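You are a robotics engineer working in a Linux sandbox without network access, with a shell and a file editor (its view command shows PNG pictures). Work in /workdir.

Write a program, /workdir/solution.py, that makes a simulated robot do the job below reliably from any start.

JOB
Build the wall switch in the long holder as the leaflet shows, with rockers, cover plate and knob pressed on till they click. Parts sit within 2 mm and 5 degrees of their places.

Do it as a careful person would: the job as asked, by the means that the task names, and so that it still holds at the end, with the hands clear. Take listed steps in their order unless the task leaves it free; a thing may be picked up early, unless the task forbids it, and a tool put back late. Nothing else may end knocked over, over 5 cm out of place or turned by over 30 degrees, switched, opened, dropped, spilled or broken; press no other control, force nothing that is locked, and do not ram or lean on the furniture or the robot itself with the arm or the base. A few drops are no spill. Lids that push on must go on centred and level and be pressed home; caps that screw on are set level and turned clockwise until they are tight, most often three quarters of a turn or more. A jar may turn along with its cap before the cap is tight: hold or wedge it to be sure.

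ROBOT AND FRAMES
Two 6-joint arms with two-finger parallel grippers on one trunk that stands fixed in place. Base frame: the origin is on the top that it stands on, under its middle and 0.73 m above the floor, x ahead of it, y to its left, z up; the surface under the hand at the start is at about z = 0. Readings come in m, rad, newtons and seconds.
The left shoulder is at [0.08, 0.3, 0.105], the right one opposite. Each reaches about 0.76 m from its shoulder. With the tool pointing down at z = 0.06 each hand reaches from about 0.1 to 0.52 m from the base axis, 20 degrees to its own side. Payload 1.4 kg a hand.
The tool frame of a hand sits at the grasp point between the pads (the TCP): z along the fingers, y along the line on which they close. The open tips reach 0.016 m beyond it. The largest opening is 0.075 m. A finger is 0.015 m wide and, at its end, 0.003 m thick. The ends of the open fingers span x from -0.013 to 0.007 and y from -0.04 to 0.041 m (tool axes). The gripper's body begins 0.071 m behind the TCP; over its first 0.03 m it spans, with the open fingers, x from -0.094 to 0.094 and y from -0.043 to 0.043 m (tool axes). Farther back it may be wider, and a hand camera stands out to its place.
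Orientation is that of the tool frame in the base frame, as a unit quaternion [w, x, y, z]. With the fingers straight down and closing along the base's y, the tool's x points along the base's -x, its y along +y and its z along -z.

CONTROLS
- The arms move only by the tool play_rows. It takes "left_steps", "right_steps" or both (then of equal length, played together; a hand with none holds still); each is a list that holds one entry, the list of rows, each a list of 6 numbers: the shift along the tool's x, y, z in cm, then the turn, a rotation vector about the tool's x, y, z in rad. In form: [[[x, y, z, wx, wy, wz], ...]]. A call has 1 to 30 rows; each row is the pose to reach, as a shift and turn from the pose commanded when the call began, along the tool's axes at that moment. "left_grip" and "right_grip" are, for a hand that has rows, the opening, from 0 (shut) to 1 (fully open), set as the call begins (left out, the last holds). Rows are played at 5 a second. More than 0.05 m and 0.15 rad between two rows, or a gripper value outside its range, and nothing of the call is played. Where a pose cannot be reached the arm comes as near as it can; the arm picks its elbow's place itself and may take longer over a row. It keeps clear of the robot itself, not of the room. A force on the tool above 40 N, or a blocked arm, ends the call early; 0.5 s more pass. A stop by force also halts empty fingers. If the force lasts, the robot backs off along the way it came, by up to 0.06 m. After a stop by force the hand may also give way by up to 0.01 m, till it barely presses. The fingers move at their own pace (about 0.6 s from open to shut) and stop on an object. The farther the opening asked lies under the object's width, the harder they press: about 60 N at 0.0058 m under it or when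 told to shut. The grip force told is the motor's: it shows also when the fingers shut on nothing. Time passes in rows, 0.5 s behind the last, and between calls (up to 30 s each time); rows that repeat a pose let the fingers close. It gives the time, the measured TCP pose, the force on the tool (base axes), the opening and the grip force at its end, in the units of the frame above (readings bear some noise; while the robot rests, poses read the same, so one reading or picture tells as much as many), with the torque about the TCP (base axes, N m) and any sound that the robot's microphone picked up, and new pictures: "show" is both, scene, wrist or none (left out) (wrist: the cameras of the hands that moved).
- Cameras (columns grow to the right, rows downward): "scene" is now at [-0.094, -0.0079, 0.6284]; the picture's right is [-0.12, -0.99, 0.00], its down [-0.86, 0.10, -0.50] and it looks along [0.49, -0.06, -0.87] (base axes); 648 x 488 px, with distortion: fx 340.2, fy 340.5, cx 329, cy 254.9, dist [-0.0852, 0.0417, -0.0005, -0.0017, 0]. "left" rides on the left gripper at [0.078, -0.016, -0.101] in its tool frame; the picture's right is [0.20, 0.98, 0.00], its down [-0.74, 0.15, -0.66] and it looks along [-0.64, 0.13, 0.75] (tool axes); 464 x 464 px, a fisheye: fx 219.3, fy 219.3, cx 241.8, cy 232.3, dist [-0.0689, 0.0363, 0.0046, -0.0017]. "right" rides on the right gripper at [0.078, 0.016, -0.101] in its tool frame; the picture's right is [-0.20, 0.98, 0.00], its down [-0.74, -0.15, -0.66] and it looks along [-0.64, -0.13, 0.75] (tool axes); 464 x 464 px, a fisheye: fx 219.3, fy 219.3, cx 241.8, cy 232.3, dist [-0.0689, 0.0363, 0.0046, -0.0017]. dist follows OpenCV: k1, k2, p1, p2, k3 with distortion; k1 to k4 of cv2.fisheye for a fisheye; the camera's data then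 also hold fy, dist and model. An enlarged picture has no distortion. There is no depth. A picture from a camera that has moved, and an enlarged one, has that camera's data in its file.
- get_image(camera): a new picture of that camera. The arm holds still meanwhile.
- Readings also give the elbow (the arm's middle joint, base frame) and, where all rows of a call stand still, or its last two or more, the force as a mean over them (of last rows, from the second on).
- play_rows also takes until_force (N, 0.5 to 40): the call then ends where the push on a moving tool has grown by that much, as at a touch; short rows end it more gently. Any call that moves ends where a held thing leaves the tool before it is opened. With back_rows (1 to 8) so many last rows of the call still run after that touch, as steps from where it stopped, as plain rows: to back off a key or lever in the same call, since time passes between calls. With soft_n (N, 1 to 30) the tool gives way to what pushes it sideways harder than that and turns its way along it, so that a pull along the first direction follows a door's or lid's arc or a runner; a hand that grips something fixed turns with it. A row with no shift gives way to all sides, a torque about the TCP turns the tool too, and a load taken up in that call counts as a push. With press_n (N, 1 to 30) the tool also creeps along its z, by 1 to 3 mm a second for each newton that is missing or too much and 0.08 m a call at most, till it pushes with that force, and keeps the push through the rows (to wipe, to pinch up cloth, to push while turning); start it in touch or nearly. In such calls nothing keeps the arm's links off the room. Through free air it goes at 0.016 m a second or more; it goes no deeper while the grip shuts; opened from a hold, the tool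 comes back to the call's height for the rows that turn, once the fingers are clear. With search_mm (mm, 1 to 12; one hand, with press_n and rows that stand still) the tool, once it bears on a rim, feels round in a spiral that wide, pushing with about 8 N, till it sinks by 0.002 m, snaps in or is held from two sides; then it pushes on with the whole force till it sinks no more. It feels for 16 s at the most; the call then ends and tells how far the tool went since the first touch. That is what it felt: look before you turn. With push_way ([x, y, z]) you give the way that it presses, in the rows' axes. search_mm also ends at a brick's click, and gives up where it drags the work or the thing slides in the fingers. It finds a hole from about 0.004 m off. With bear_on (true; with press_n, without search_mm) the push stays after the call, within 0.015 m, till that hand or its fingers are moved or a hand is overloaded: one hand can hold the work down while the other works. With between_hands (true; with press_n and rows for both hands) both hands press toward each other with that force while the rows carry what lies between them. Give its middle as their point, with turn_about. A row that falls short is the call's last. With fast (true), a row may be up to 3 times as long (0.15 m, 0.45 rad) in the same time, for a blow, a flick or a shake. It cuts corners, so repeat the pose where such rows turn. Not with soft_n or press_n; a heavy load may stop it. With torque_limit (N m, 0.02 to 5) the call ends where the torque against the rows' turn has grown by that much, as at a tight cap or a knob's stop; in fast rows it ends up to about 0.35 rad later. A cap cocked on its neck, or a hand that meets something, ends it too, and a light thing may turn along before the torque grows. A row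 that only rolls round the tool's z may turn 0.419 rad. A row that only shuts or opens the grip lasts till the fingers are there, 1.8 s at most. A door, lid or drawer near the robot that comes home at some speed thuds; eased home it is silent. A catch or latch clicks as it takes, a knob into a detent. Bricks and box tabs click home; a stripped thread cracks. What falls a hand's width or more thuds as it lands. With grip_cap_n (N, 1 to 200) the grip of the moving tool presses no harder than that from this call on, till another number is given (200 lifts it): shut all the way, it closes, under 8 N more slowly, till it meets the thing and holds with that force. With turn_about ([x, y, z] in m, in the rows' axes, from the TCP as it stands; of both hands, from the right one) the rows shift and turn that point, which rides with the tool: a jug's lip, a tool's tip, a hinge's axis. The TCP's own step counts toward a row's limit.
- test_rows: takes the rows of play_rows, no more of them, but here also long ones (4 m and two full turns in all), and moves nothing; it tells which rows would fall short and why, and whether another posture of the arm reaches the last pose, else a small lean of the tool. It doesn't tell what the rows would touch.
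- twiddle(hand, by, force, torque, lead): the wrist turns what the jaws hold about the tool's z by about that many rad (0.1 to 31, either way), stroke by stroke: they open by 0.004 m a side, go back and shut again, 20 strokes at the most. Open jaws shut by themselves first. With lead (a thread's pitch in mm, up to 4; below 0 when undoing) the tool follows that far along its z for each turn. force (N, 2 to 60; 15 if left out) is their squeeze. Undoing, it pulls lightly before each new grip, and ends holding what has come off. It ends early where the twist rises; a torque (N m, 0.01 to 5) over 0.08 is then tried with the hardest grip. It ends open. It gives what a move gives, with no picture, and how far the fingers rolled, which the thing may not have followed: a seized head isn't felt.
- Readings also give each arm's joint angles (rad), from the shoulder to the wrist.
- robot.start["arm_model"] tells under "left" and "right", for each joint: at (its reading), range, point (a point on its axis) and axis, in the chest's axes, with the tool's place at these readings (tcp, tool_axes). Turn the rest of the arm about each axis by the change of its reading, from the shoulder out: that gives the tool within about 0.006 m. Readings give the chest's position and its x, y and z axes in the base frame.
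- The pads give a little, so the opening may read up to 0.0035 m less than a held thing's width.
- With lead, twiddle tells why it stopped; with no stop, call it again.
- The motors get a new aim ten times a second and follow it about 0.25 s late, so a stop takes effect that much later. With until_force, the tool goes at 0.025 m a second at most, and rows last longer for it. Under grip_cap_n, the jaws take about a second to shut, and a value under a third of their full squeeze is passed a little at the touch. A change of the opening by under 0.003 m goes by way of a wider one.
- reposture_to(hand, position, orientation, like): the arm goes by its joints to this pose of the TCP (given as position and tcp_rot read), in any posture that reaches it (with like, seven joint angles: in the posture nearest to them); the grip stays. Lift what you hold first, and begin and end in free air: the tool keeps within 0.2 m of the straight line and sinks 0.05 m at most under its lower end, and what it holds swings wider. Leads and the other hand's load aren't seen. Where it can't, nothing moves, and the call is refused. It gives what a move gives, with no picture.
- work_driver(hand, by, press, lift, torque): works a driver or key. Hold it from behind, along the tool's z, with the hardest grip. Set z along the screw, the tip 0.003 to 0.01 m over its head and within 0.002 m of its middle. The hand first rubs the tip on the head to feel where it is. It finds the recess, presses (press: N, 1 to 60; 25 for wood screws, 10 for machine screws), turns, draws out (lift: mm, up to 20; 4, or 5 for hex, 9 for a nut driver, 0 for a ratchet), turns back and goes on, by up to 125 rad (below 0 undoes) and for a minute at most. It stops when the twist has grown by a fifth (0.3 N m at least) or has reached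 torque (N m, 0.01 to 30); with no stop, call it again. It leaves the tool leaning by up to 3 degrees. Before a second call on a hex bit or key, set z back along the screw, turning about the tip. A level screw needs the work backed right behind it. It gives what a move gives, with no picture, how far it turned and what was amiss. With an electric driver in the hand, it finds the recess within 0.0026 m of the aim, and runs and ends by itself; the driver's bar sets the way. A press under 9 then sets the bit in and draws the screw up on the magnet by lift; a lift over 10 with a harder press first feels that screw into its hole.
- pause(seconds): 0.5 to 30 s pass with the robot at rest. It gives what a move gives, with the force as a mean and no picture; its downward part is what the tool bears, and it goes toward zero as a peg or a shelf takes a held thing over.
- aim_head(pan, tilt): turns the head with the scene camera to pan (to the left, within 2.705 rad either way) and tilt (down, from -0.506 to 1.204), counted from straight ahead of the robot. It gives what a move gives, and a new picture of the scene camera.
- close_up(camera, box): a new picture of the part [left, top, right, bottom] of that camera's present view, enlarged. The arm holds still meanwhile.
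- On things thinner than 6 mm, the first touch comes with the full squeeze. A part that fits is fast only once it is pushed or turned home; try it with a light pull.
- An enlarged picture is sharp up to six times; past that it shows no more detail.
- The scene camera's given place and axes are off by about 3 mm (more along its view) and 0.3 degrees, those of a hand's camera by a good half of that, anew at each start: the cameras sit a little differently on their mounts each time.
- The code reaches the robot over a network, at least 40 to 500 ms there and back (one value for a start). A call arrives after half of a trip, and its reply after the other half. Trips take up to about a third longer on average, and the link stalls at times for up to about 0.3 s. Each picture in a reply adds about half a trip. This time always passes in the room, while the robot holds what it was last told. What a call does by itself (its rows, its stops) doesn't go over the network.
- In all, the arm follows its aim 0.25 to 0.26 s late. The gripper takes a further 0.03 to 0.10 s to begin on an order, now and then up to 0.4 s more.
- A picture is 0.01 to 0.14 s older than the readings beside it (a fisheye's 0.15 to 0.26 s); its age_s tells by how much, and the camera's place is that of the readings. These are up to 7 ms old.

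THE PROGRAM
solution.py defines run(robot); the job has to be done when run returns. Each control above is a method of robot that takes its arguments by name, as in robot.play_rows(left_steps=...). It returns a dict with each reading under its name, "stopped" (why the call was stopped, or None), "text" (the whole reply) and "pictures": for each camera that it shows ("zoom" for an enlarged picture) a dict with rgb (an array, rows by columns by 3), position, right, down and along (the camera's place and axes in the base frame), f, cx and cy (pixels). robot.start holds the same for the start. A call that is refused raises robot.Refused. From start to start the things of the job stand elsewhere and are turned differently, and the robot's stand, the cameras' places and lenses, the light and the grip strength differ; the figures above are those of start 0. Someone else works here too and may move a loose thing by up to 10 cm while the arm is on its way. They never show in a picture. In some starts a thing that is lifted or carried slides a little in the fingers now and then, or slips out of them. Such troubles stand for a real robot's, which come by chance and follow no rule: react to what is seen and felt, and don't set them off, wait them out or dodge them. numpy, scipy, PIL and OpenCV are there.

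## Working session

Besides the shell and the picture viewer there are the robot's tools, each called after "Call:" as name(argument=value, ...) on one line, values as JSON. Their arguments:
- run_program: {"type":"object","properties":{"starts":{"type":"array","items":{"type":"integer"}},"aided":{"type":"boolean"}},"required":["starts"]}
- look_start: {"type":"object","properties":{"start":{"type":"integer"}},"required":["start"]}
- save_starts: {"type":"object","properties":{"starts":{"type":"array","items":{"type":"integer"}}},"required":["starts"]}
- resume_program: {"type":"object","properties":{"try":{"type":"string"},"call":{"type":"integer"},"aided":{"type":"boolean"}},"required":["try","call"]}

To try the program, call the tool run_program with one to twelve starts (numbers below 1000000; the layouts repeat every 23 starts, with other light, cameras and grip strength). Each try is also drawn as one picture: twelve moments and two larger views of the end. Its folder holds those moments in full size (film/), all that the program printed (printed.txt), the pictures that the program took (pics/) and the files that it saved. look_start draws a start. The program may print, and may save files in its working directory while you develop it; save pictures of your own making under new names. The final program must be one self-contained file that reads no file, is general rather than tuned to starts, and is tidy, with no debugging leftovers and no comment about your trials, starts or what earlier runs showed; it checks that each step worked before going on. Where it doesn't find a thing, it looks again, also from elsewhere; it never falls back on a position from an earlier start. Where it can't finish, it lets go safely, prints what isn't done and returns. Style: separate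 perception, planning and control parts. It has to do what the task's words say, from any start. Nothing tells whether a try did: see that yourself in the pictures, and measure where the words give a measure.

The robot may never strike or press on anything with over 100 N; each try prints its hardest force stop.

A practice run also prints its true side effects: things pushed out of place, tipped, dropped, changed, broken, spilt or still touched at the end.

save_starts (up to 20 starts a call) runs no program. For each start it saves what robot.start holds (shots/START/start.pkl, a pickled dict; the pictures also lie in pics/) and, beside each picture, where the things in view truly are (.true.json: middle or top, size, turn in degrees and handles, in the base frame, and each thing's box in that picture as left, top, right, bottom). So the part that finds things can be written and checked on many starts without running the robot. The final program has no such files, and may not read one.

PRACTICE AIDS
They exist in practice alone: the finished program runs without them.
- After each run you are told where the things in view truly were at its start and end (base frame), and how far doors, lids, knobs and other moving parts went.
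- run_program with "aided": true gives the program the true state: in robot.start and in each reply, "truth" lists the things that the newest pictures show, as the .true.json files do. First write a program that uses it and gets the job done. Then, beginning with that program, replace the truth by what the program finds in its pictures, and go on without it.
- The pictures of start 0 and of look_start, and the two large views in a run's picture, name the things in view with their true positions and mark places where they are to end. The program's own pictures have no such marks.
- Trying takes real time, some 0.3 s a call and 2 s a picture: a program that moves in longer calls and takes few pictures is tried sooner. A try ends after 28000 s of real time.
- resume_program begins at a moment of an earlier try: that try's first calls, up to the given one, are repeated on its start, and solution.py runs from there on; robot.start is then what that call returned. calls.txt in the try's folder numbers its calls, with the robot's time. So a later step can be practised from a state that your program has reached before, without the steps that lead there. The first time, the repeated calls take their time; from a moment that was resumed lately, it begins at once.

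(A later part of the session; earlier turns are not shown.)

```bash
cd /workdir; cat src/45_estimate.py src/50_kinematics.py src/55_steps.py
```

```text
def transfer(pose):
    """The matrix that restates six small offsets, given in a pose's axes, in the axes it is given in."""
    turn = pose[:3, :3]
    return np.block([[turn, np.cross(pose[:3, 3], turn.T).T], [np.zeros((3, 3)), turn]])


def spread_of(shift, height, tilt, yaw):
    """The covariance of a pose with these spreads."""
    return np.diag(np.array([shift, shift, height, tilt, tilt, yaw]) ** 2)


class ReadingError:
    """A Kalman filter for how far a hand truly lies from where its motors read it.

    Each joint has a lasting offset, one that changes with the posture and one that changes
    with every move; a last shift stands for the scene camera's own error.
    """

    SPREADS = np.concatenate([[0.02, 0.02, 0.03, 0.05, 0.05, 0.05], [0.005, 0.006, 0.008, 0.012, 0.012, 0.012],
                              [0.001, 0.001, 0.001, 0.003, 0.003, 0.004], [0.003, 0.003, 0.002]])
    TRAVELS = np.repeat([np.inf, 1.5, 0.02, np.inf], [6, 6, 6, 3])

    def __init__(self, linkage, angles):
        self.linkage, self.angles = linkage, angles
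        self.state = np.zeros(len(self.SPREADS))
        self.covariance = np.diag(self.SPREADS ** 2)
        shift = self.effect(angles)[:3]
        gain = self.covariance @ shift.T @ np.linalg.inv(shift @ self.covariance @ shift.T + np.eye(3) * 0.007 ** 2)
        self.covariance -= gain @ shift @ self.covariance

    def effect(self, angles):
        rates = self.linkage.rates(angles)
        tool = self.linkage.forward(angles)[0]
        return np.hstack([rates, rates, rates, np.vstack([tool[:3, :3].T, np.zeros((3, 3))])])

    def offset(self, angles):
        """The true tool pose's offset from the read one."""
        return self.effect(angles) @ (self.state * self.fading(angles))

    def as_read(self, tool):
        """What the motors will read when the tool truly has this pose."""
        angles = self.linkage.angles_for(nudged(tool, -self.offset(self.angles)))
        return tool @ inverse(nudged(np.eye(4), self.offset(self.angles if angles is None else angles)))

    def fading(self, angles):
        return np.exp(-np.linalg.norm(angles - self.angles) / self.TRAVELS)

    def follow(self, angles):
        fading = self.fading(angles) * np.exp(-0.003 / self.TRAVELS)
        self.state *= fading
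        self.covariance = self.covariance * np.outer(fading, fading) + np.diag(self.SPREADS ** 2 * (1 - fading ** 2))
        self.angles = angles

    def loosen(self):
        """Allows for the give of the joints under a push."""
        self.covariance += np.diag((4 * self.SPREADS * (self.TRAVELS < 0.1)) ** 2)

    def spread_at(self, tool_in_thing):
        """How unsure the hand's pose makes a thing's seen pose, in the thing's axes."""
        effect = transfer(tool_in_thing) @ self.effect(self.angles)
        return effect @ self.covariance @ effect.T

    def correct(self, tool_in_thing, surprise, before, after):
        """Takes in that a thing was seen off by a surprise, whose spread fell from before to after."""
        gain = self.covariance @ (transfer(tool_in_thing) @ self.effect(self.angles)).T @ np.linalg.inv(before)
        self.state -= gain @ surprise
        self.covariance -= gain @ (before - after) @ gain.T
# ======================================================================================
# Planning
# ======================================================================================

def downward(x, y, z, heading):
    """A tool pose with the fingers straight down and the camera's side toward a heading."""
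    return flat(x, y, z, heading) @ rigid((np.pi, 0, 0))


class Linkage:
    """An arm's kinematics: a turning foot, three pitch joints, a wrist swing and a roll."""

    JOINTS = [0, 1, 3, 4, 5, 6]
    MOTOR_OFFSET = 0.068    # the middle of the swing joint's motor stands out so far from the wrist

    def __init__(self, model, chest):
        self.rest = np.array(model["at"])[self.JOINTS]
        self.limits = np.array(model["range"])[self.JOINTS]
        self.points = carry(chest, np.array(model["point"])[self.JOINTS])
        self.axes = unit(np.array(model["axis"])[self.JOINTS]) @ chest[:3, :3].T
        axes = Rotation.from_matrix(np.array(model["tool_axes"])).as_matrix()
        tools = [chest @ rigid(turn, model["tcp"]) for turn in (axes, axes.T)]
        self.tool = max(tools, key=lambda tool: abs(tool[:3, 2] @ self.axes[5]))
        self.foot, shoulder, elbow, knuckle = self.points[:4]
        wrist = self.points[5] + self.axes[5] * ((self.points[4] - self.points[5]) @ self.axes[5])
        self.wrist_in_tool = carry(inverse(self.tool), wrist)
        self.points[4] = wrist + self.MOTOR_OFFSET * unit(self.points[4] - wrist)
        self.shoulder = np.array([np.linalg.norm((shoulder - self.foot)[:2]), shoulder[2]])
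        self.lengths = np.linalg.norm(np.diff([shoulder, elbow, knuckle, wrist], axis=0), axis=1)
        self.side = np.sign(self.axes[0, 2])
        self.zero = np.zeros(6)
        self.zero = self.rest - self.angles_for(self.tool)

    def forward(self, angles):
        """The tool's pose, and a point on and the direction of each joint's axis."""
        motion, points, axes = np.eye(4), [], []
        for point, axis, change in zip(self.points, self.axes, angles - self.rest):
            points.append(carry(motion, point))
            axes.append(motion[:3, :3] @ axis)
            turn = rigid(axis * change)[:3, :3]
            motion = motion @ rigid(turn, point - turn @ point)
        return motion @ self.tool, np.array(points), np.array(axes)

    def rates(self, angles):
        """How the tool moves, along and about its own axes, with each joint."""
        tool, points, axes = self.forward(angles)
        return np.vstack([(np.cross(axes, tool[:3, 3] - points) @ tool[:3, :3]).T, (axes @ tool[:3, :3]).T])

    def angles_for(self, tool):
        """The elbow-up joint angles for a tool pose, or None where the arm is too short."""
        wrist = carry(tool, self.wrist_in_tool)
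        out = wrist - self.foot
        bearing = np.arctan2(out[1], out[0])
        x_axis, _, z_axis = (flat(yaw=-bearing) @ tool)[:3, :3].T
        pitch = np.pi + np.arctan2(-z_axis[0], -z_axis[2])
        swing_axis = np.array([np.cos(pitch), 0, -np.sin(pitch)])
        roll = np.arctan2(np.linalg.det([swing_axis, x_axis, z_axis]), swing_axis @ x_axis)
        upper, fore, neck = self.lengths
        span = (np.hypot(*out[:2]), wrist[2]) - self.shoulder - neck * np.array([np.sin(pitch), np.cos(pitch)])
        cosine = (span @ span - upper ** 2 - fore ** 2) / (2 * upper * fore)
        if abs(cosine) > 1:
            return None
        bend = np.arccos(cosine)
        lean = np.arctan2(*span) - np.arctan2(fore * np.sin(bend), upper + fore * cosine)
        return self.zero + (self.side * bearing, lean, bend, pitch - lean - bend,
                            -self.side * np.arcsin(z_axis[1]), self.side * roll)

    def slack(self, tool):
        """How far the tightest joint stays from its end, or the elbow from straight; negative if beyond."""
        angles = self.angles_for(tool)
        if angles is None:
            return -1.0
        return min((angles - self.limits[:, 0]).min(), (self.limits[:, 1] - angles).min(),
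                   0.5 * (angles[2] - self.zero[2] - 0.2))

    def eased(self, tool):
        """A tool pose, leant in or out as little as keeps the joints off their ends."""
        axis = np.cross(UP, unit((tool[:3, 3] - self.foot) * (1, 1, 0)))
        leant = (rigid(rigid(axis * lean * DEG)[:3, :3] @ tool[:3, :3], tool[:3, 3])
                 for lean in sorted(range(-45, 46), key=abs))
        return next((pose for pose in leant if self.slack(pose) > 0.005), tool)
@dataclass(eq=False)
class Seat:
    """One step of the leaflet: a kind of part, and its place on the part that takes it."""
    kind: Kind
    base: object                # the seat of the part that takes it
    x_mm: float
    z_mm: float
    pose: np.ndarray = None     # where the part sits, once it is in

    @property
    def place(self):
        return self.base.pose @ flat(self.x_mm * MM, 0, self.z_mm * MM)

    @property
    def stack(self):
        """The seats from the holder up to this one."""
        return (self.base.stack if self.base else []) + [self]


def is_home(miss):
    """Whether a part that is six numbers off its place counts as sitting in it."""
    return np.abs(miss[:3]).max() < 1.6 * MM and np.abs(miss[3:]).max() < 4 * DEG


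def leaflet_steps(holder_pose):
    """The holder and then the thirteen parts in the leaflet's order; x runs right as seen from the label."""
    holder = Seat(HOLDER, None, 0, 0, holder_pose)
    frame = Seat(FRAME, holder, 0, 11)
    modules = [Seat(kind, frame, (bay - 1.5) * BAY_PITCH, 3) for bay, kind in enumerate((BODY, BODY, BODY, DIMMER))]
    sliders = [Seat(SLIDER, body, 0, 14) for body in modules[:3]]
    rockers = [Seat(kind, slider, 0, 5) for kind, slider in zip((RED_ROCKER, WHITE_ROCKER, WHITE_ROCKER), sliders)]
    return [holder, frame, *modules, *sliders, *rockers, Seat(COVER, frame, 0, 12), Seat(KNOB, modules[3], 0, 20)]


class Bench:
    """What is known to stand on the bench.  Its constants are in the holder's axes."""

    WORK_AREA = np.array([(-0.46, -0.34), (0.45, 0.28)])
    KEEP_OUT = {"wall": ((-2, 0.42, -1), (2, 1, 2)), "sill": ((-0.16, 0.36, 0.18), (2, 1, 0.34)),
                "shelf": ((-2, -2, -1), (-0.64, 1, 2)), "other kit": ((0.53, -0.2, 0), (2, 1, 0.11)),
                "other leaflet": ((0.5, 0.19, 0), (2, 1, 0.28))}

    def __init__(self, holder, leaflet):
        self.holder, self.leaflet = holder, leaflet
        self.seats = leaflet_steps(holder)
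        self.loose = []
        self.unseen = []    # the sightings that a hand came for and did not find
        self.patience = 2   # how often that may happen at one spot
        self.furniture = [Solid(box_corners(*box)).moved(holder) for box in self.KEEP_OUT.values()]
        self.board = LEAFLET.solids[0].moved(leaflet)

    @property
    def filled(self):
        return [seat for seat in self.seats if seat.pose is not None]

    @property
    def empty(self):
        return [seat for seat in self.seats if seat.pose is None]

    @property
    def things(self):
        return self.loose + self.filled

    @property
    def assembly(self):
        """The solids of the holder and of the parts in it."""
        return [solid for seat in self.filled for solid in seat.kind.solids(seat.pose)]

    @property
    def needed(self):
        return list(dict.fromkeys(seat.kind for seat in self.empty))

    @property
    def missing(self):
        return [kind for kind in self.needed if self.spare(kind) < 0]

    def spare(self, kind):
        """How many more parts of a kind have been found than are still to be fitted."""
        return sum(part.kind.upright is kind for part in self.loose) - sum(seat.kind is kind for seat in self.empty)

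    def stock(self, kind):
        """The loose parts of a kind to choose from: one that lies on the work, else the clearest sightings."""
        parts = sorted((part for part in self.loose if part.kind.upright is kind), key=lambda part: -part.support)
        return [part for part in parts if part.perched] or parts[:[s.kind for s in self.empty].count(kind)]

    def covers(self, point, margin=0.0):
        """Whether a point lies in the work area, grown by a margin."""
        spot = carry(inverse(self.holder), (*point[:2], 0))[:2]
        return (spot > self.WORK_AREA[0] - margin).all() and (spot < self.WORK_AREA[1] + margin).all()

    def refutes(self, part):
        """Whether the hands have looked for this sighting in vain too often to believe in it."""
        return sum(old.kind is part.kind and same_spot(old, part) for old in self.unseen) >= self.patience

    def note(self, sightings):
        """Takes in parts that were seen.  Where a part suits two kinds nearly as well, the kit's numbers decide."""
        taken = Obstacles([self.board, *HOLDER.solids(self.holder)])
        fresh = [part for part in sightings if self.covers(part.pose[:3, 3]) and not self.refutes(part)
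                 and taken.clearance(balls_of([part.pose[:3, 3] + 5 * MM * UP], 0)) > 0]
        for old, new in itertools.product(self.unseen + self.loose, fresh):
            if old.kind is new.kind and same_spot(old, new):
                new.failed_grasps = old.failed_grasps
        self.loose = distinct(fresh + [old for old in self.loose
                                       if not any(new.kind is old.kind.upright and overlap(old, new) for new in fresh)])
        swaps = [(old.support - new.support, old, new) for old in self.loose for new in fresh if same_spot(old, new)]
        for loss, old, new in sorted(swaps, key=lambda swap: swap[0]):
            if loss < 0.15 and old in self.loose and self.spare(new.kind) < 0 < self.spare(old.kind.upright):
                self.loose[self.loose.index(old)] = new

    @contextmanager
    def lacking(self, part):
        """The bench as if a loose part had been taken away."""
        self.loose.remove(part)
        try:
            yield
        finally:
            self.loose.append(part)

    def solids(self, without=()):
        """Everything that an arm has to keep clear of, but for the given parts and seats."""
        things = [thing for thing in self.things if thing not in without]
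        return [*self.furniture, self.board.grown(6 * MM),
                *(solid for thing in things for solid in thing.kind.solids(thing.pose))]
```

```bash
cd /workdir; cat src/57_plan.py
```

```text
def grasp_of(kind, turn, lean=0.0, cant=0.0, along=0.0):
    """The tool's pose in a part's axes: turned, leaning toward the camera's side, canted aside, shifted along it."""
    tips = kind.tips_mm * MM + 5 * MM * abs(np.sin(lean))
    tilt = rigid((cant, 0, 0)) @ rigid((0, -lean, 0))
    return flat(yaw=turn) @ downward(along, 0, tips, 0) @ tilt @ rigid(shift=(1.5 * MM, 0, -TIP))


def grasps_of(kind, turns, tilts, shares=(0,)):
    """Grasps, shifted by shares of the part's length, with their costs: upright ones in the middle cost least."""
    grasps = []
    for turn, (lean, cant), share in itertools.product(np.arange(12) * 30 * DEG if kind.round else turns, tilts, shares):
        length = kind.size[:2] @ np.abs([np.cos(turn), np.sin(turn)])
        cost = abs(lean) / (20 * DEG) + (lean / (18 * DEG)) ** 2 + abs(cant) / (5 * DEG) + 7 * abs(share)
        if share == 0 or length > 35 * MM:
            grasps.append((grasp_of(kind, turn, lean, cant, share * length), cost))
    return grasps


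def lean_of(grasp):
    return np.arctan2(-grasp[2, 0], -grasp[2, 2])


def width_of(kind, grasp):
    return kind.size[np.argmax(np.abs(grasp[:3, 1]))]


def limb(start, end, radius):
    """A solid round a stretch."""
    rays = unit([ray for ray in itertools.product((-1, 0, 1), repeat=3) if np.count_nonzero(ray) == 2])
    return Solid(np.vstack([start + 1.25 * radius * rays, end + 1.25 * radius * rays]))


@dataclass
class Leg:
    """One arm's errand: a part, how it is gripped, and its turn in its seat or else its spot on the bench."""
    arm: object
    part: Sighting
    grasp: np.ndarray
    opening: float
    cost: float
    turn: np.ndarray = None
    spot: np.ndarray = None


class Planner:
    """Chooses arms, grasps and routes."""

    TRAVEL_TIPS = 85 * MM
    MARGINS = np.array([(20, 20, 15), (12, 12, 9), (5, 5, 9), (2, 2, 2)]) * MM
    DETOURS = list(itertools.product((0, 0.35, 0.7), (0.38, 0.32, 0.27, 0.24, 0.21, 0.18), (0, 0.15)))
    FITTING_TILTS = np.array([(lean, 0) for lean in (0, 8, 16, 22)]) * DEG
    RELAY_TILTS = np.array(list(itertools.product((0, 12, -12, 22, -22, 32, -32, 42),
                                                  (0, 7, -7, 13, -13, 20, -20)))) * DEG
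    RELAY_COST = 3.5
    LEANS = (-35 * DEG, 45 * DEG)    # beyond these the fingers' backs or the camera would meet the bench
    POLE = [limb(np.array([0.005, 0, -0.04]), np.array([0.005, 0, -0.02]), 0.06),
            limb(np.array([0.005, 0, 0]), np.array([-0.17, 0, 0.6]), 0.03),
            Solid(box_corners((-0.036, -0.036, 0), (0.036, 0.036, 0.115)))]
    FLOOR = Solid(box_corners((-2, -2, -1), (2, 2, -6 * MM)))

    def __init__(self, bench, arms):
        self.bench, self.arms = bench, arms
        feet = [arm.linkage.foot * (1, 1, 0) for arm in arms]
        self.stand = [*self.POLE, *(Solid(foot + box_corners((-0.037, -0.104, -0.01), (0.037, 0.104, 0.071)))
                                    for foot in feet)]
        self.body = Obstacles(self.stand)
        self.rest_poses, self.resting = {}, {}
        for arm in arms:
            self.rest_poses[arm] = self.rest_pose(arm)
            self.resting[arm] = arm.limbs(arm.linkage.angles_for(self.rest_poses[arm]), 0.05)

    def obstacles(self, arm, without=(), also=()):
        others = [solid for other, solids in self.resting.items() if other is not arm for solid in solids]
        return Obstacles([*self.bench.solids(without), *others, *also])

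    def gaps(self, arm, tool, opening, obstacles, load=()):
        """How far a hand with its load and forearm stays from its own upper arm, the stand and the obstacles."""
        angles = arm.linkage.angles_for(tool)
        if angles is None:
            return -np.ones(3)
        foot, shoulder, elbow, knuckle, motor = arm.linkage.forward(angles)[1][:5]
        hand = hand_balls(opening, arm.mount[:3, 3], load)
        hand[:, :3] = carry(tool, hand[:, :3])
        balls = np.vstack([hand, balls_of(motor, 0.045), balls_of(np.linspace(elbow, knuckle, 5), 0.05)])
        upper_arm = np.vstack([np.linspace(foot * (1, 1, 0), shoulder, 4), np.linspace(shoulder, elbow, 8)])
        own = (cdist(hand[:, :3], upper_arm).min(axis=1) - hand[:, 3]).min() - 0.046
        return np.array([own, self.body.clearance(balls), obstacles.clearance(balls)])

    def strain(self, arm, tool, rise, opening, obstacles):
        """The cost of working at a tool pose and up to a rise above it; infinite where the arm cannot."""
        if arm.linkage.slack(tool) < -0.1:
            return np.inf
        read = arm.error.as_read(tool)
        slack = min(arm.linkage.slack(read), arm.linkage.slack(raised(read, rise)))
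        if slack < 0.05 or (gaps := self.gaps(arm, tool, opening, obstacles)).min() < -1 * MM:
            return np.inf
        body = min(*gaps[:2], *self.gaps(arm, read, opening, obstacles)[:2],
                   *self.gaps(arm, self.aloft(arm, tool), opening, obstacles))
        if body < 1 * MM:
            return np.inf
        cramp = max(0.0, 1 - gaps[2] / (5 * MM), 1 - body / (18 * MM), 2 - body / (5 * MM))
        return 15 * max(0.0, 0.18 - slack) + 4 * cramp

    def pickups(self, arm, part, grasps, count):
        """The few easiest legs that an arm can begin with one of these (grasp, cost), the easiest first."""
        obstacles = self.obstacles(arm, [part], [self.FLOOR])
        legs = []
        for grasp, cost in sorted(grasps, key=lambda pair: pair[1]):
            if sum(leg.cost <= cost for leg in legs) >= count:
                break
            cost += 4 * sum(side == arm.side and np.allclose(grasp, tried, atol=likeness)
                            for side, tried in part.failed_grasps for likeness in (0.01, 0.25))
            options = []
            for gap, extra in ((8 * MM, 0.0), (4.5 * MM, 1.0)):
                opening = min(WIDEST, width_of(part.kind, grasp) + 2 * gap)
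                tips = carry(grasp, [(0, side * opening / 2, TIP) for side in (-1, 1)])
                scrapes = tips[:, 2].min() < 0.9 * MM or carry(part.pose, tips)[:, 2].min() < 0
                strain = np.inf if scrapes else self.strain(arm, part.pose @ grasp, 40 * MM, opening, obstacles)
                options.append(Leg(arm, part, grasp, opening, cost + extra + strain))
            legs.append(min(options, key=cost_of))
        return sorted((leg for leg in legs if leg.cost < np.inf), key=cost_of)[:count]

    def seat_strain(self, leg, seat, grasp):
        """The cost of working at a seat with a grasp given in the seat's axes."""
        obstacles = self.obstacles(leg.arm, [leg.part, *self.bench.filled])
        return self.strain(leg.arm, seat.place @ grasp, (seat.kind.entry_mm + 32) * MM, leg.opening, obstacles)

    def fitting(self, arm, part, seat):
        """The easiest leg that takes a part straight to its seat, or None."""
        legs, grasps = [], grasps_of(part.kind, (0, np.pi), self.FITTING_TILTS)
        for leg, heading in itertools.product(self.pickups(arm, part, grasps, len(grasps)), (0, np.pi)):
            turn = flat(yaw=heading - yaw_of(leg.grasp))
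            legs.append(replace(leg, turn=turn, cost=leg.cost + self.seat_strain(leg, seat, turn @ leg.grasp)))
        return min((leg for leg in legs if leg.cost < np.inf), key=cost_of, default=None)

    def righting(self, arm, part):
        """The easiest leg that takes a tipped part with the hand leaning so that it can turn it back, or None."""
        grasps = []
        for turn, lean in itertools.product((0, np.pi), np.linspace(*self.LEANS, 9)):
            grasp = grasp_of(part.kind, turn, lean)
            needed = lean_of(inverse(part.kind.righted_axes) @ grasp)
            short = abs(needed - np.clip(needed, *self.LEANS))
            grasps += [(grasp, short / (12 * DEG))] if short < 30 * DEG else []
        return next(iter(self.pickups(arm, part, grasps, 1)), None)

    def onward(self, part, seat):
        """For each arm that has one, the leg that fits an upright part or turns a tipped one."""
        legs = [self.righting(arm, part) if part.kind.righted else self.fitting(arm, part, seat) for arm in self.arms]
        return [leg for leg in legs if leg]

    def free_spots(self, part, near):
        """Level poses with room for a part and the fingers, those nearest to a point first."""
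        obstacles = self.obstacles(None, [part], self.stand)
        half = part.kind.size[:2] / 2
        footprint = [(x, y, 2 * MM) for x in np.linspace(-half[0], half[0], 9 if part.kind.large else 3)
                     for y in np.linspace(-half[1], half[1], 4)]
        spots = [spot for spot in itertools.product(np.arange(0.06, 0.55, 0.02), np.arange(-0.44, 0.45, 0.02))
                 if self.bench.covers(spot, -30 * MM - part.kind.radius)]
        spots.sort(key=lambda spot: np.linalg.norm(spot - near[:2]))
        for room in (22 * MM, 12 * MM):
            for spot, yaw in itertools.product(spots, np.arange(12) * 30 * DEG):
                pose = flat(*spot, 0, yaw)
                if obstacles.clearance(balls_of(carry(pose, footprint), 0)) > room:
                    yield pose

    def setting_down(self, leg, spot):
        """A leg completed by setting its part down on a spot."""
        obstacles = self.obstacles(leg.arm, [leg.part], [self.FLOOR])
        strain = self.strain(leg.arm, spot @ leg.grasp, 40 * MM, leg.opening, obstacles)
        return replace(leg, spot=spot, cost=leg.cost + strain)

    def handy(self, arm):
        """A point that an arm reaches with ease."""
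        return 0.55 * self.bench.holder[:3, 3] + 0.45 * arm.linkage.foot

    def parking_for(self, arm):
        """Where an arm can put down the part that it holds: level if the hand can lean so far, else on one edge."""
        part = Sighting(arm.held, arm.tool @ arm.hold, 1.0)
        spots = list(itertools.islice(self.free_spots(part, self.handy(arm)), 800))
        lean, tips = lean_of(inverse(arm.hold)), flat(z=TIP)
        for share in (1, 0.85, 0.5, 0):
            short = lean - share * np.clip(lean, *self.LEANS)
            grasp = inverse(arm.hold) @ tips @ rigid((0, short, 0)) @ inverse(tips)
            leg = Leg(arm, part, grasp, min(WIDEST, arm.opening + 12 * MM), 0.0)
            leg = min((self.setting_down(replace(leg, cost=rank / 400), spot) for rank, spot in enumerate(spots)),
                      key=cost_of)
            if leg.cost < np.inf:
                place = leg.spot @ grasp @ arm.hold
                return raised(place, -carry(place, part.kind.corners)[:, 2].min())
        raise Setback(f"there is no room to put the {part.kind.name} down")

    def any_pickups(self, part):
        """The easiest legs that begin by taking a part with any grasp at all."""
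        turns = np.arange(0, 360, 180 if part.kind.large else 90) * DEG
        grasps = grasps_of(part.kind, turns, self.RELAY_TILTS, (0, -0.3, 0.3))
        return [leg for arm in self.arms for leg in self.pickups(arm, part, grasps, 5)]

    def relay(self, part, seat):
        """The easiest leg that moves a part to a spot from which it can be fitted, or None."""
        pickups = self.any_pickups(part)
        between = np.mean([arm.linkage.foot for arm in self.arms], axis=0) + (0.17, 0, 0)
        legs = []
        for spot in itertools.islice(self.free_spots(part, between), 1200 if pickups else 0):
            with self.bench.lacking(part):
                onward = min(map(cost_of, self.onward(Sighting(part.kind, spot, 1.0), seat)), default=np.inf)
            if onward < self.RELAY_COST:
                leg = min((self.setting_down(leg, spot) for leg in pickups), key=cost_of)
                if leg.cost < np.inf:
                    legs.append(replace(leg, cost=leg.cost + onward + self.RELAY_COST))
            if len(legs) >= 18:
                break
        return min(legs, key=cost_of, default=None)

    def clearing(self, part):
        """A leg that takes the nearest neighbour away from a part that is hemmed in, or None."""
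        ball = balls_of(part.middle, part.kind.radius)
        gaps = {other: Obstacles(other.kind.solids(other.pose)).clearance(ball)
                for other in self.bench.loose if other is not part}
        for other in sorted((other for other in gaps if gaps[other] < 30 * MM), key=gaps.get):
            for leg in sorted(self.any_pickups(other), key=cost_of):
                spots = (spot for spot in self.free_spots(other, self.handy(leg.arm))
                         if apart(spot, part.pose) > part.kind.radius + other.kind.radius + 40 * MM)
                legs = (self.setting_down(leg, spot) for spot in itertools.islice(spots, 800))
                if easy := next((done for done in legs if done.cost < leg.cost + 1), None):
                    return easy
        return None

    def next_leg(self, seat):
        """The leg that best brings a part nearer to a seat, or None."""
        parts = self.bench.stock(seat.kind)
        legs = [leg for part in parts for leg in self.onward(part, seat)]
        if all(leg.cost > self.RELAY_COST for leg in legs):
            legs += [leg for part in parts if (leg := self.relay(part, seat))]
        return min(legs or filter(None, map(self.clearing, parts)), key=cost_of, default=None)

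    @staticmethod
    def drawn_in(arm, tool, radius, least=0.0):
        """A tool pose shifted till the wrist is within a radius of the arm's foot, and no nearer than the least."""
        out = (carry(tool, arm.linkage.wrist_in_tool) - arm.linkage.foot) * (1, 1, 0)
        return rigid(shift=unit(out) * min(max(np.linalg.norm(out), least), radius) - out) @ tool

    def aloft(self, arm, tool):
        """The pose at travelling height over a tool pose, drawn in where the arm is too short."""
        tool = raised(tool, max(0.0, self.TRAVEL_TIPS - carry(tool, (0, 0, TIP))[2]))
        options = [tool, *(self.drawn_in(arm, tool, radius) for radius in np.arange(0.56, 0.36, -0.01))]
        return next((option for option in options if arm.slack(option) > 0.04), arm.linkage.eased(tool))

    @staticmethod
    def sweep(arm, first, last):
        """Tool poses after the first up to the last, with the joints turning evenly and the height held."""
        start, end = arm.linkage.angles_for(first), arm.linkage.angles_for(last)
        if start is None or end is None:
            return [last]
        poses = []
        for share in np.linspace(0, 1, int(np.abs(end - start).max() / 0.13) + 2)[1:-1]:
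            tool = arm.linkage.forward(start + share * (end - start))[0]
            poses.append(raised(tool, first[2, 3] + share * (last[2, 3] - first[2, 3]) - tool[2, 3]))
        return poses + [last]

    def stations(self, arm, ends):
        """Poses by way of which a route may lead: its ends raised, drawn in and swung toward the front."""
        foot = rigid(shift=arm.linkage.foot)
        for (swing, radius, height), end in itertools.product(self.DETOURS, ends):
            x, y, _ = carry(inverse(foot) @ end, arm.linkage.wrist_in_tool)
            inner = self.drawn_in(arm, raised_to(end, height), radius, least=0.25)
            yield arm.linkage.eased(foot @ flat(yaw=-swing * np.arctan2(y, x)) @ inverse(foot) @ inner)

    def route(self, arm, goal, margins):
        """Tool poses that lead up, across and down to a goal with a margin for each gap, or None.

        Where an end has less room than that, the route has to gain room as it leaves that end.
        """
        others = [solid for other in self.arms if other is not arm for solid in other.limbs(other.angles, 0.05)]
        obstacles = self.obstacles(arm, also=others)
        ends = self.aloft(arm, arm.tool), self.aloft(arm, goal)
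        end_gaps = [self.gaps(arm, end, WIDEST, obstacles, arm.load) for end in ends]

        def clear(pose):
            near = [gaps - 2 * MM + margins * np.linalg.norm(pose[:3, 3] - end[:3, 3]) / (0.8, 0.16, 0.12)
                    for end, gaps in zip(ends, end_gaps)]
            return (self.gaps(arm, pose, WIDEST, obstacles, arm.load) > np.min([margins, *near], axis=0)).all()

        def reach(paths, station):
            onward = ((path, self.sweep(arm, path[-1], station)) for path in paths)
            return next((path + poses for path, poses in onward if all(map(clear, poses))), None)

        trees = [[[end]] for end in ends]
        for station in filter(clear, itertools.chain(ends[1:], self.stations(arm, ends))):
            out, back = paths = [reach(tree, station) for tree in trees]
            if out and back:
                return [*out, *back[-2::-1], goal]
            for tree, path in zip(trees, paths):
                tree += [path] if path else []
        return None

    @staticmethod
    def high_pose(arm, bearing, radius, height):
        spot = arm.linkage.foot[:2] + radius * np.array([np.cos(bearing), np.sin(bearing)])
        return downward(*spot, height, bearing + np.pi)

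    def attainable(self, arm, tools):
        """Those of these high poses that an arm can get to with room to spare."""
        obstacles = self.obstacles(arm)
        return (tool for tool in tools if arm.slack(tool) > 0.03
                and self.gaps(arm, tool, WIDEST, obstacles).min() > 14 * MM and self.route(arm, tool, self.MARGINS[1]))

    def lookouts(self, arm, bearings, radius):
        """High poses round an arm's foot; the bearings count in degrees, outward from straight ahead."""
        outward = DEG * np.sign(arm.linkage.foot[1])
        return self.attainable(arm, [self.high_pose(arm, bearing * outward, radius, 0.15) for bearing in bearings])

    def facing(self, arm, point):
        """A high pose from which a hand's camera sees a point on the bench."""
        out = (point - arm.linkage.foot)[:2]
        bearing, radius = np.arctan2(out[1], out[0]), min(np.linalg.norm(out) + 0.03, 0.42)
        tools = [self.high_pose(arm, bearing + aside * DEG, radius - back, 0.11)
                 for aside in (0, -12, 12, -24, 24) for back in (0, 0.03, 0.06, 0.1, 0.15)]
        return next(self.attainable(arm, tools), arm.tool)

    def rest_pose(self, arm):
        """Where an arm waits, out of the other's way and of the scene camera's view."""
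        wide = self.lookouts(arm, (80, 60, 100, 40, 20), 0.2)
        tucked = self.lookouts(arm, (80, 60, 40, 20, 10, 0, -10, -20, -30, -45), 0.125)
        return next(itertools.chain(wide, tucked), arm.tool)


def cost_of(leg):
    return leg.cost
```

```bash
cd /workdir; cat src/60_arm.py src/65_scout.py
```

```text
# ======================================================================================
# Control
# ======================================================================================

class Rig:
    """The robot's latest readings, the clicks that it has heard, and its cameras."""

    def __init__(self, robot):
        self.robot = robot
        self.readings = robot.start
        self.lenses = {name: View(picture) for name, picture in robot.start["pictures"].items()}
        self.clicks = 0

    def call(self, control, **arguments):
        try:
            return getattr(self.robot, control)(**arguments)
        except self.robot.Refused as refusal:
            raise Setback(f"{control} was refused: {refusal}") from refusal

    def act(self, control, **arguments):
        self.readings = self.call(control, **arguments)
        self.clicks += bool(re.search(r"heard:.*(snap|click)", self.readings["text"]))
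        return self.readings

    def aim_head(self, point):
        """Turns the scene camera toward a point."""
        x, y, z = point - self.lenses["scene"].pose[:3, 3]
        reply = self.act("aim_head", pan=float(np.clip(np.arctan2(y, x), -1.5, 1.5)),
                         tilt=float(min(np.arctan2(-z, np.hypot(x, y)), 1.2)))
        self.lenses["scene"] = View(reply["pictures"]["scene"])

    def close_up(self, camera, points):
        """An enlarged picture round points given in the camera's axes."""
        lens = self.lenses[camera]
        pixels = np.clip(lens.pixels(points), 0, (lens.width, lens.height))
        low, high = np.floor(pixels.min(axis=0)), np.ceil(pixels.max(axis=0))
        if (high - low).min() < 16:
            raise Setback(f"the {camera} camera does not look that way")
        return View(self.call("close_up", camera=camera, box=[int(n) for n in (*low, *high)])["pictures"]["zoom"])


class Arm:
    """One arm, moved in true poses: its readings corrected by what its camera has seen."""

    def __init__(self, rig, side):
        self.rig, self.side = rig, side
        start = rig.robot.start
        chest = rigid(np.array(start["chest axes"]).T, start["chest position"])
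        self.linkage = Linkage(start["arm_model"][side], chest)
        self.error = ReadingError(self.linkage, self.angles)
        self.mount = inverse(self.read_pose) @ rig.lenses[side].pose
        self.command = self.read_pose    # what the motors will read once they have followed their aim
        self.command_known = False
        self.calibrated = False
        self.fingers_support = 0.7       # how clearly the fingers were seen when the mount was measured
        self.held = None                 # the kind of part in the fingers
        self.hold = None                 # its pose in the tool's axes

    def reading(self, name):
        return self.rig.readings[f"{self.side}_{name}"]

    @property
    def angles(self):
        return np.array(self.reading("joint angles"))[Linkage.JOINTS]

    @property
    def opening(self):
        return self.reading("grip_width")

    @property
    def read_pose(self):
        w, x, y, z = self.reading("tcp_rot")
        return rigid(Rotation.from_quat([x, y, z, w]).as_matrix(), self.reading("position"))

    @property
    def tool(self):
        return nudged(self.read_pose, self.error.offset(self.angles))

    @property
    def camera(self):
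        return self.tool @ self.mount

    @property
    def load(self):
        """The corners of the held part in the tool's axes."""
        return carry(self.hold, self.held.corners) if self.held else ()

    def limbs(self, angles, radius):
        """Solids round the arm's straight pieces, from the foot to the fingers."""
        tool, joints, _ = self.linkage.forward(angles)
        chain = [*joints[:5], *carry(tool, [(-0.044, 0, -0.06), self.mount[:3, 3], (0, 0, -0.03)])]
        return [limb(start, end, radius) for start, end in zip(chain, chain[1:])]

    def slack(self, tool):
        return self.linkage.slack(self.error.as_read(tool))

    def play(self, poses, opening=None, **options):
        """Plays one row for each of these read poses, in as few calls as the robot allows."""
        if opening is not None:
            options[f"{self.side}_grip"] = float(np.clip(opening / WIDEST, 0, 1))
        while poses:
            offsets = (offset_of(inverse(self.command) @ pose) for pose in poses[:30])
            rows = [(offset * (100, 100, 100, 1, 1, 1)).tolist()
                    for offset in itertools.takewhile(lambda offset: np.linalg.norm(offset[3:]) < 2.9, offsets)]
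            reply = self.rig.act("play_rows", **{f"{self.side}_steps": [rows]}, **options)
            self.error.follow(self.angles)
            self.command, poses = poses[len(rows) - 1], poses[len(rows):]
            short = "out of reach" in reply["text"] and np.linalg.norm((self.command - self.read_pose)[:3, 3]) > 15 * MM
            if reply["stopped"] or short or "leant on" in reply["text"]:
                self.command, self.command_known = self.read_pose, False
                raise Setback(f"the {self.side} arm was stopped: {reply['stopped'] or 'it has no room there'}")

    def run_up(self, goal):
        """A read pose above a read goal from which every joint comes in one way, so that friction acts alike."""
        above = raised(goal, 9 * MM)
        angles = self.linkage.angles_for(above)
        if angles is None:
            return goal
        rates = self.linkage.rates(angles)
        swing = 0.028
        foot_turn = -swing * (rates[:3, 4] @ rates[:3, 0]) / (rates[:3, 0] @ rates[:3, 0])
        return nudged(above, rates @ (foot_turn, 0, 0, 0, swing, 0.03))

    def move(self, *tools, fine=False, **options):
        """Moves through free air by way of true tool poses, and learns how far the arm trails its aim."""
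        *stations, goal = [self.linkage.eased(self.error.as_read(tool)) for tool in tools]
        poses = [self.command]
        for station in stations + [self.run_up(goal) if fine else goal]:
            poses += steps_between(poses[-1], station, 40 * MM, 0.145)
        if fine:
            poses += poses[-1:] + steps_between(poses[-1], goal, 2 * MM, 0.145)
        trust = 0.6 if self.command_known and np.linalg.norm((goal - self.command)[:3, 3]) < 35 * MM else 1.0
        try:
            self.play(poses[1:] + [goal], **options)
        except Setback:
            self.back_off(poses)
            raise
        self.command, self.command_known = nudged(goal, trust * offset_of(inverse(goal) @ self.read_pose)), fine

    def back_off(self, way):
        """Goes back a little along the read poses of a way on which the arm was stopped."""
        here = self.read_pose
        distances = [np.linalg.norm(offset_of(inverse(here) @ pose) * (1, 1, 1, 0.1, 0.1, 0.1)) for pose in way]
        passed = [way[k] for k in range(np.argmin(distances)) if k == 0 or distances[k] > 30 * MM]
        if passed:
            with suppress(Setback):
                self.play(steps_between(here, passed[-1], 10 * MM, 0.1))

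    def lift(self, height):
        self.command = self.command if self.command_known else self.read_pose
        self.move(*steps_between(self.tool, raised(self.tool, height), 12 * MM, 1.0))

    def press(self, force, seconds, **options):
        """Creeps straight down till the hand pushes with a force."""
        down = self.tool[:3, :3].T @ -UP
        self.command_known = False
        self.play([self.command] * int(5 * seconds), press_n=force, push_way=down.tolist(), **options)
        self.command = self.read_pose
        self.error.loosen()

    def grip(self, opening):
        self.play([self.command], opening)

    def screens(self, margin=1.0 * MM):
        """What of the hand stands in its camera's way."""
        return [(solid.moved(inverse(self.mount)), margin) for solid in hand_solids(self.opening)]

    def close_up(self, point, radius):
        """An enlarged picture of a ball round a true point."""
        middle = carry(inverse(self.camera), point)
        view = self.rig.close_up(self.side, middle + radius * np.vstack([np.eye(3)[:2], -np.eye(3)[:2]]))
        view.pose = self.camera
        return view

    def find_fingers(self):
        """Measures where the camera sits relative to the fingertips."""
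        view = self.close_up(carry(self.tool, (0, 0, 5 * MM)), 50 * MM)
        sureness = sureness_of(3 * MM, 3 * MM, 0.15 * DEG, 0.15 * DEG)
        fit = seek_shape(view, fingers_shape(self.opening), inverse(self.mount), sureness, 6 * MM)
        if fit.support > self.fingers_support:
            self.mount, self.fingers_support = inverse(fit.pose), fit.support

    def sight(self, view, shape, pose, spread, screens=(), least=0.7):
        """Finds a resting thing in a picture and corrects the hand's pose by it.

        Returns the thing's pose, moved by its share of the mismatch, or None if it is not there.
        """
        tool_in_thing = inverse(pose) @ self.tool
        before = self.error.spread_at(tool_in_thing) + spread
        expected = inverse(self.camera) @ pose
        shift, yaw = np.sqrt(np.trace(before[:3, :3])), np.sqrt(before[5, 5])
        variants = [(0, 0, z, 0, 0, turn) for z in ((0, -4 * MM, 4 * MM) if before[2, 2] > (3 * MM) ** 2 else (0,))
                    for turn in ((0, -3.5 * DEG, 3.5 * DEG) if yaw > 1.5 * DEG else (0,))]
        fit = seek_shape(view, shape, expected, np.linalg.inv(before), 2 * MM + 2.5 * shift,
                         [*self.screens(), *screens], variants)
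        if fit.support < least:
            return None
        surprise = offset_of(inverse(expected) @ fit.pose)
        self.error.correct(tool_in_thing, surprise, before, np.linalg.inv(np.linalg.inv(before) + fit.information))
        view.pose = self.camera
        return nudged(pose, spread @ np.linalg.solve(before, surprise))

    def holds(self):
        """Whether the fingers still stand as wide as the part that they took."""
        return self.held is not None and abs(self.opening + MM - width_of(self.held, inverse(self.hold))) < 3.5 * MM

    def find_hold(self, view, hiding=(), shaded=False):
        """Measures how the held part sits in the fingers; it may have slid or swung between them."""
        squared = between_pads(self.held, self.hold)
        expected = inverse(self.mount) @ squared
        pivot = inverse(squared) @ rigid(shift=(0, 0, TIP - 4 * MM))
        to_part = transfer(pivot)
        firm, loose = (np.linalg.inv(to_part @ np.diag(np.square(spreads)) @ to_part.T) for spreads in (
            (0.2 * MM, 0.3 * MM, 0.3 * MM, 0.5 * DEG, 0.7 * DEG, 0.5 * DEG),
            (1.2 * MM, 0.4 * MM, 2.5 * MM, 0.8 * DEG, 6 * DEG, 0.6 * DEG)))
        screens = self.screens(0.3 * MM) + [(solid.moved(inverse(self.camera)), 0.0) for solid in hiding]
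        slop = 0.3 * MM
        best = fit_shape(view, self.held.shape, expected, firm, None, screens, (2.5, 2, 1.5, 1, 1, 1), slop)
        searches = ((0,), 4 * MM, 0.04), (range(-20, 21, 4), 8 * MM, 0.1), (range(-46, 47, 4), 12 * MM, 0.15)
        for swings, reach, lead in searches[:1] if shaded else searches:
            variants = [offset_of(pivot @ rigid((0, swing * DEG, 0)) @ inverse(pivot)) for swing in swings]
            fit = seek_shape(view, self.held.shape, expected, loose, reach, screens, variants, slop=slop)
            best = fit if fit.support > best.support + lead else best
            if best.support > 0.8:
                break
        if best.support < (0.45 if shaded else 0.62):
            raise Setback(f"the {self.held.name} cannot be made out in the fingers")
        self.hold = self.mount @ best.pose

    def lower_hold(self, drop):
        """Takes in that the held part is so much lower than it looked, and so farther along the line of sight."""
        ray = (self.hold - self.mount)[:3, 3]
        self.hold = rigid(shift=-ray * drop / (self.tool[2, :3] @ ray)) @ self.hold
class Scout:
    """Points the cameras at the bench to find the holder, the leaflet and the loose parts."""

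    TILE = 0.23

    def __init__(self, rig, arms):
        self.rig, self.arms = rig, arms

    def scene_view(self, middle, half, height=20 * MM):
        """An enlarged scene picture of a square on the bench; the head turns if it has to."""
        corners = box_corners((-half, -half, 0), (half, half, height)) + (*middle[:2], 0)
        lens = self.rig.lenses["scene"]
        inner = 0.3 * corners + 0.7 * corners.mean(axis=0)
        if not lens.shows(lens.pixels(carry(inverse(lens.pose), inner))).all():
            self.rig.aim_head(corners.mean(axis=0))
        return self.rig.close_up("scene", carry(inverse(self.rig.lenses["scene"].pose), corners))

    def screens(self, view):
        return [(solid.moved(inverse(view.pose)), 0.0) for arm in self.arms for solid in arm.limbs(arm.angles, 0.04)]

    def find_large(self, overview, kind):
        """The best sighting of a large thing: guessed from an overview and confirmed close up."""
        found = []
        for guess in find_parts(overview, [kind], (0.25, 0), 0.6, least=0.4)[:4]:
            middle, half = guess.pose[:2, 3], kind.radius + 20 * MM
            view = self.scene_view(middle, half)
            found += find_parts(view, [kind], middle, half, self.screens(view))
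            if any(part.support > 0.8 for part in found):
                break
        return max(found, key=lambda part: part.support, default=None)

    def find_holder(self):
        """The holder's pose, with its label toward the robot."""
        for aside in (0, 0.25, -0.25):
            self.rig.aim_head(np.array([0.26, aside, 0]))
            holder = self.find_large(self.rig.lenses["scene"], HOLDER)
            if holder:
                return holder.pose @ flat(yaw=np.pi * (holder.pose[0, 1] < 0))
        raise Setback("the holder was not found")

    def find_leaflet(self, holder):
        """The pose of the leaflet, which stands somewhere behind the holder."""
        behind = holder @ flat(0.02, 0.18)
        middle = carry(behind, (0, 0.07, 0.1))
        sureness = sureness_of(0.1, 1 * MM, 0.2 * DEG, 0.3)
        variants = [(0, y, 0, 0, 0, yaw * DEG) for y in (-0.04, 0, 0.04) for yaw in np.arange(-12, 12.1, 1.5)]
        for half in (0.28, 0.36):
            view = self.scene_view(middle, half, 0.22)
            screens = self.screens(view)
            rough = seek_shape(view, LEAFLET, inverse(view.pose) @ behind, sureness, 0.12, screens, variants, tries=8)
            columns = [seek_shape(view, LEAFLET, rough.pose @ flat(0.134 * column), sureness, 0.015, screens)
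                       for column in (-1, 0, 1)]
            fit = max(columns, key=lambda fit: fit.support * fit.share)
            if fit.support > 0.5:
                return grounded(view, fit.pose)
            self.rig.aim_head(middle)
        raise Setback("the leaflet was not found")

    def scan_from_head(self, bench):
        """Lists the loose parts that the scene camera shows."""
        kinds = bench.needed
        self.rig.aim_head(carry(bench.holder, (0, -0.06, 0)))
        overview = self.rig.lenses["scene"]
        found = [part for kind in kinds if kind.large and (part := self.find_large(overview, kind))]
        for step in itertools.product(np.arange(-2, 3), np.arange(-2.5, 3)):
            middle = carry(bench.holder, (0, -0.03, 0))[:2] + self.TILE * np.array(step)
            if bench.covers(middle, 0.3 * self.TILE):
                half = self.TILE / 2 + 25 * MM
                found += find_parts(self.scene_view(middle, half), [k for k in kinds if not k.large], middle, half)
        bench.note(found)

    def suspects(self, bench, kind, point, ring, tries):
        """What may be a fallen part in one ring of squares round a point, the likeliest first."""
        half, found = 50 * MM + kind.radius, []
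        for step in itertools.product(range(-ring, ring + 1), repeat=2):
            middle = np.array([*(point[:2] + 0.1 * np.array(step)), 20 * MM])
            if max(1, *np.abs(step)) == ring and bench.covers(middle, 0.07):
                view = self.scene_view(middle, half, 40 * MM)
                found.append(find_tumbled(view, kind, middle, half, bench, self.screens(view), tries, least=22))
        return distinct(filter(None, found), merit_of)

    @staticmethod
    def examine(bench, arm, kind, point):
        """How a part near a point lies, as a hand's camera shows it; None if it shows none."""
        half = kind.radius + 30 * MM
        view, eye = arm.close_up(point, half), arm.camera[:3, 3]
        points = [eye + (point - eye) * (eye[2] - height) / (eye[2] - point[2]) for height in (10 * MM, 35 * MM)]
        found = [find_tumbled(view, kind, point, half, bench, arm.screens(), 300, least=35) for point in points]
        return max(filter(None, found), key=merit_of, default=None)

    @staticmethod
    def scan_from_hand(bench, arm, kinds, steps=((0, 0),)):
        """Looks for parts in squares round the spot under a hand's camera; whether one more was found."""
        known = sum(map(bench.spare, kinds))
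        rivals = [kind for kind in LOOK_ALIKES if kind in bench.needed and set(kinds) & set(LOOK_ALIKES)]
        for ahead, aside in steps:
            middle = carry(arm.tool, (0.05 + 0.1 * ahead, 0.11 * aside, 0)) * (1, 1, 0)
            view = arm.close_up(middle, 0.14)
            bench.note(find_parts(view, list(dict.fromkeys(kinds + rivals)), middle, 0.15, arm.screens()))
            if sum(map(bench.spare, kinds)) > known:
                return True
        return False
```

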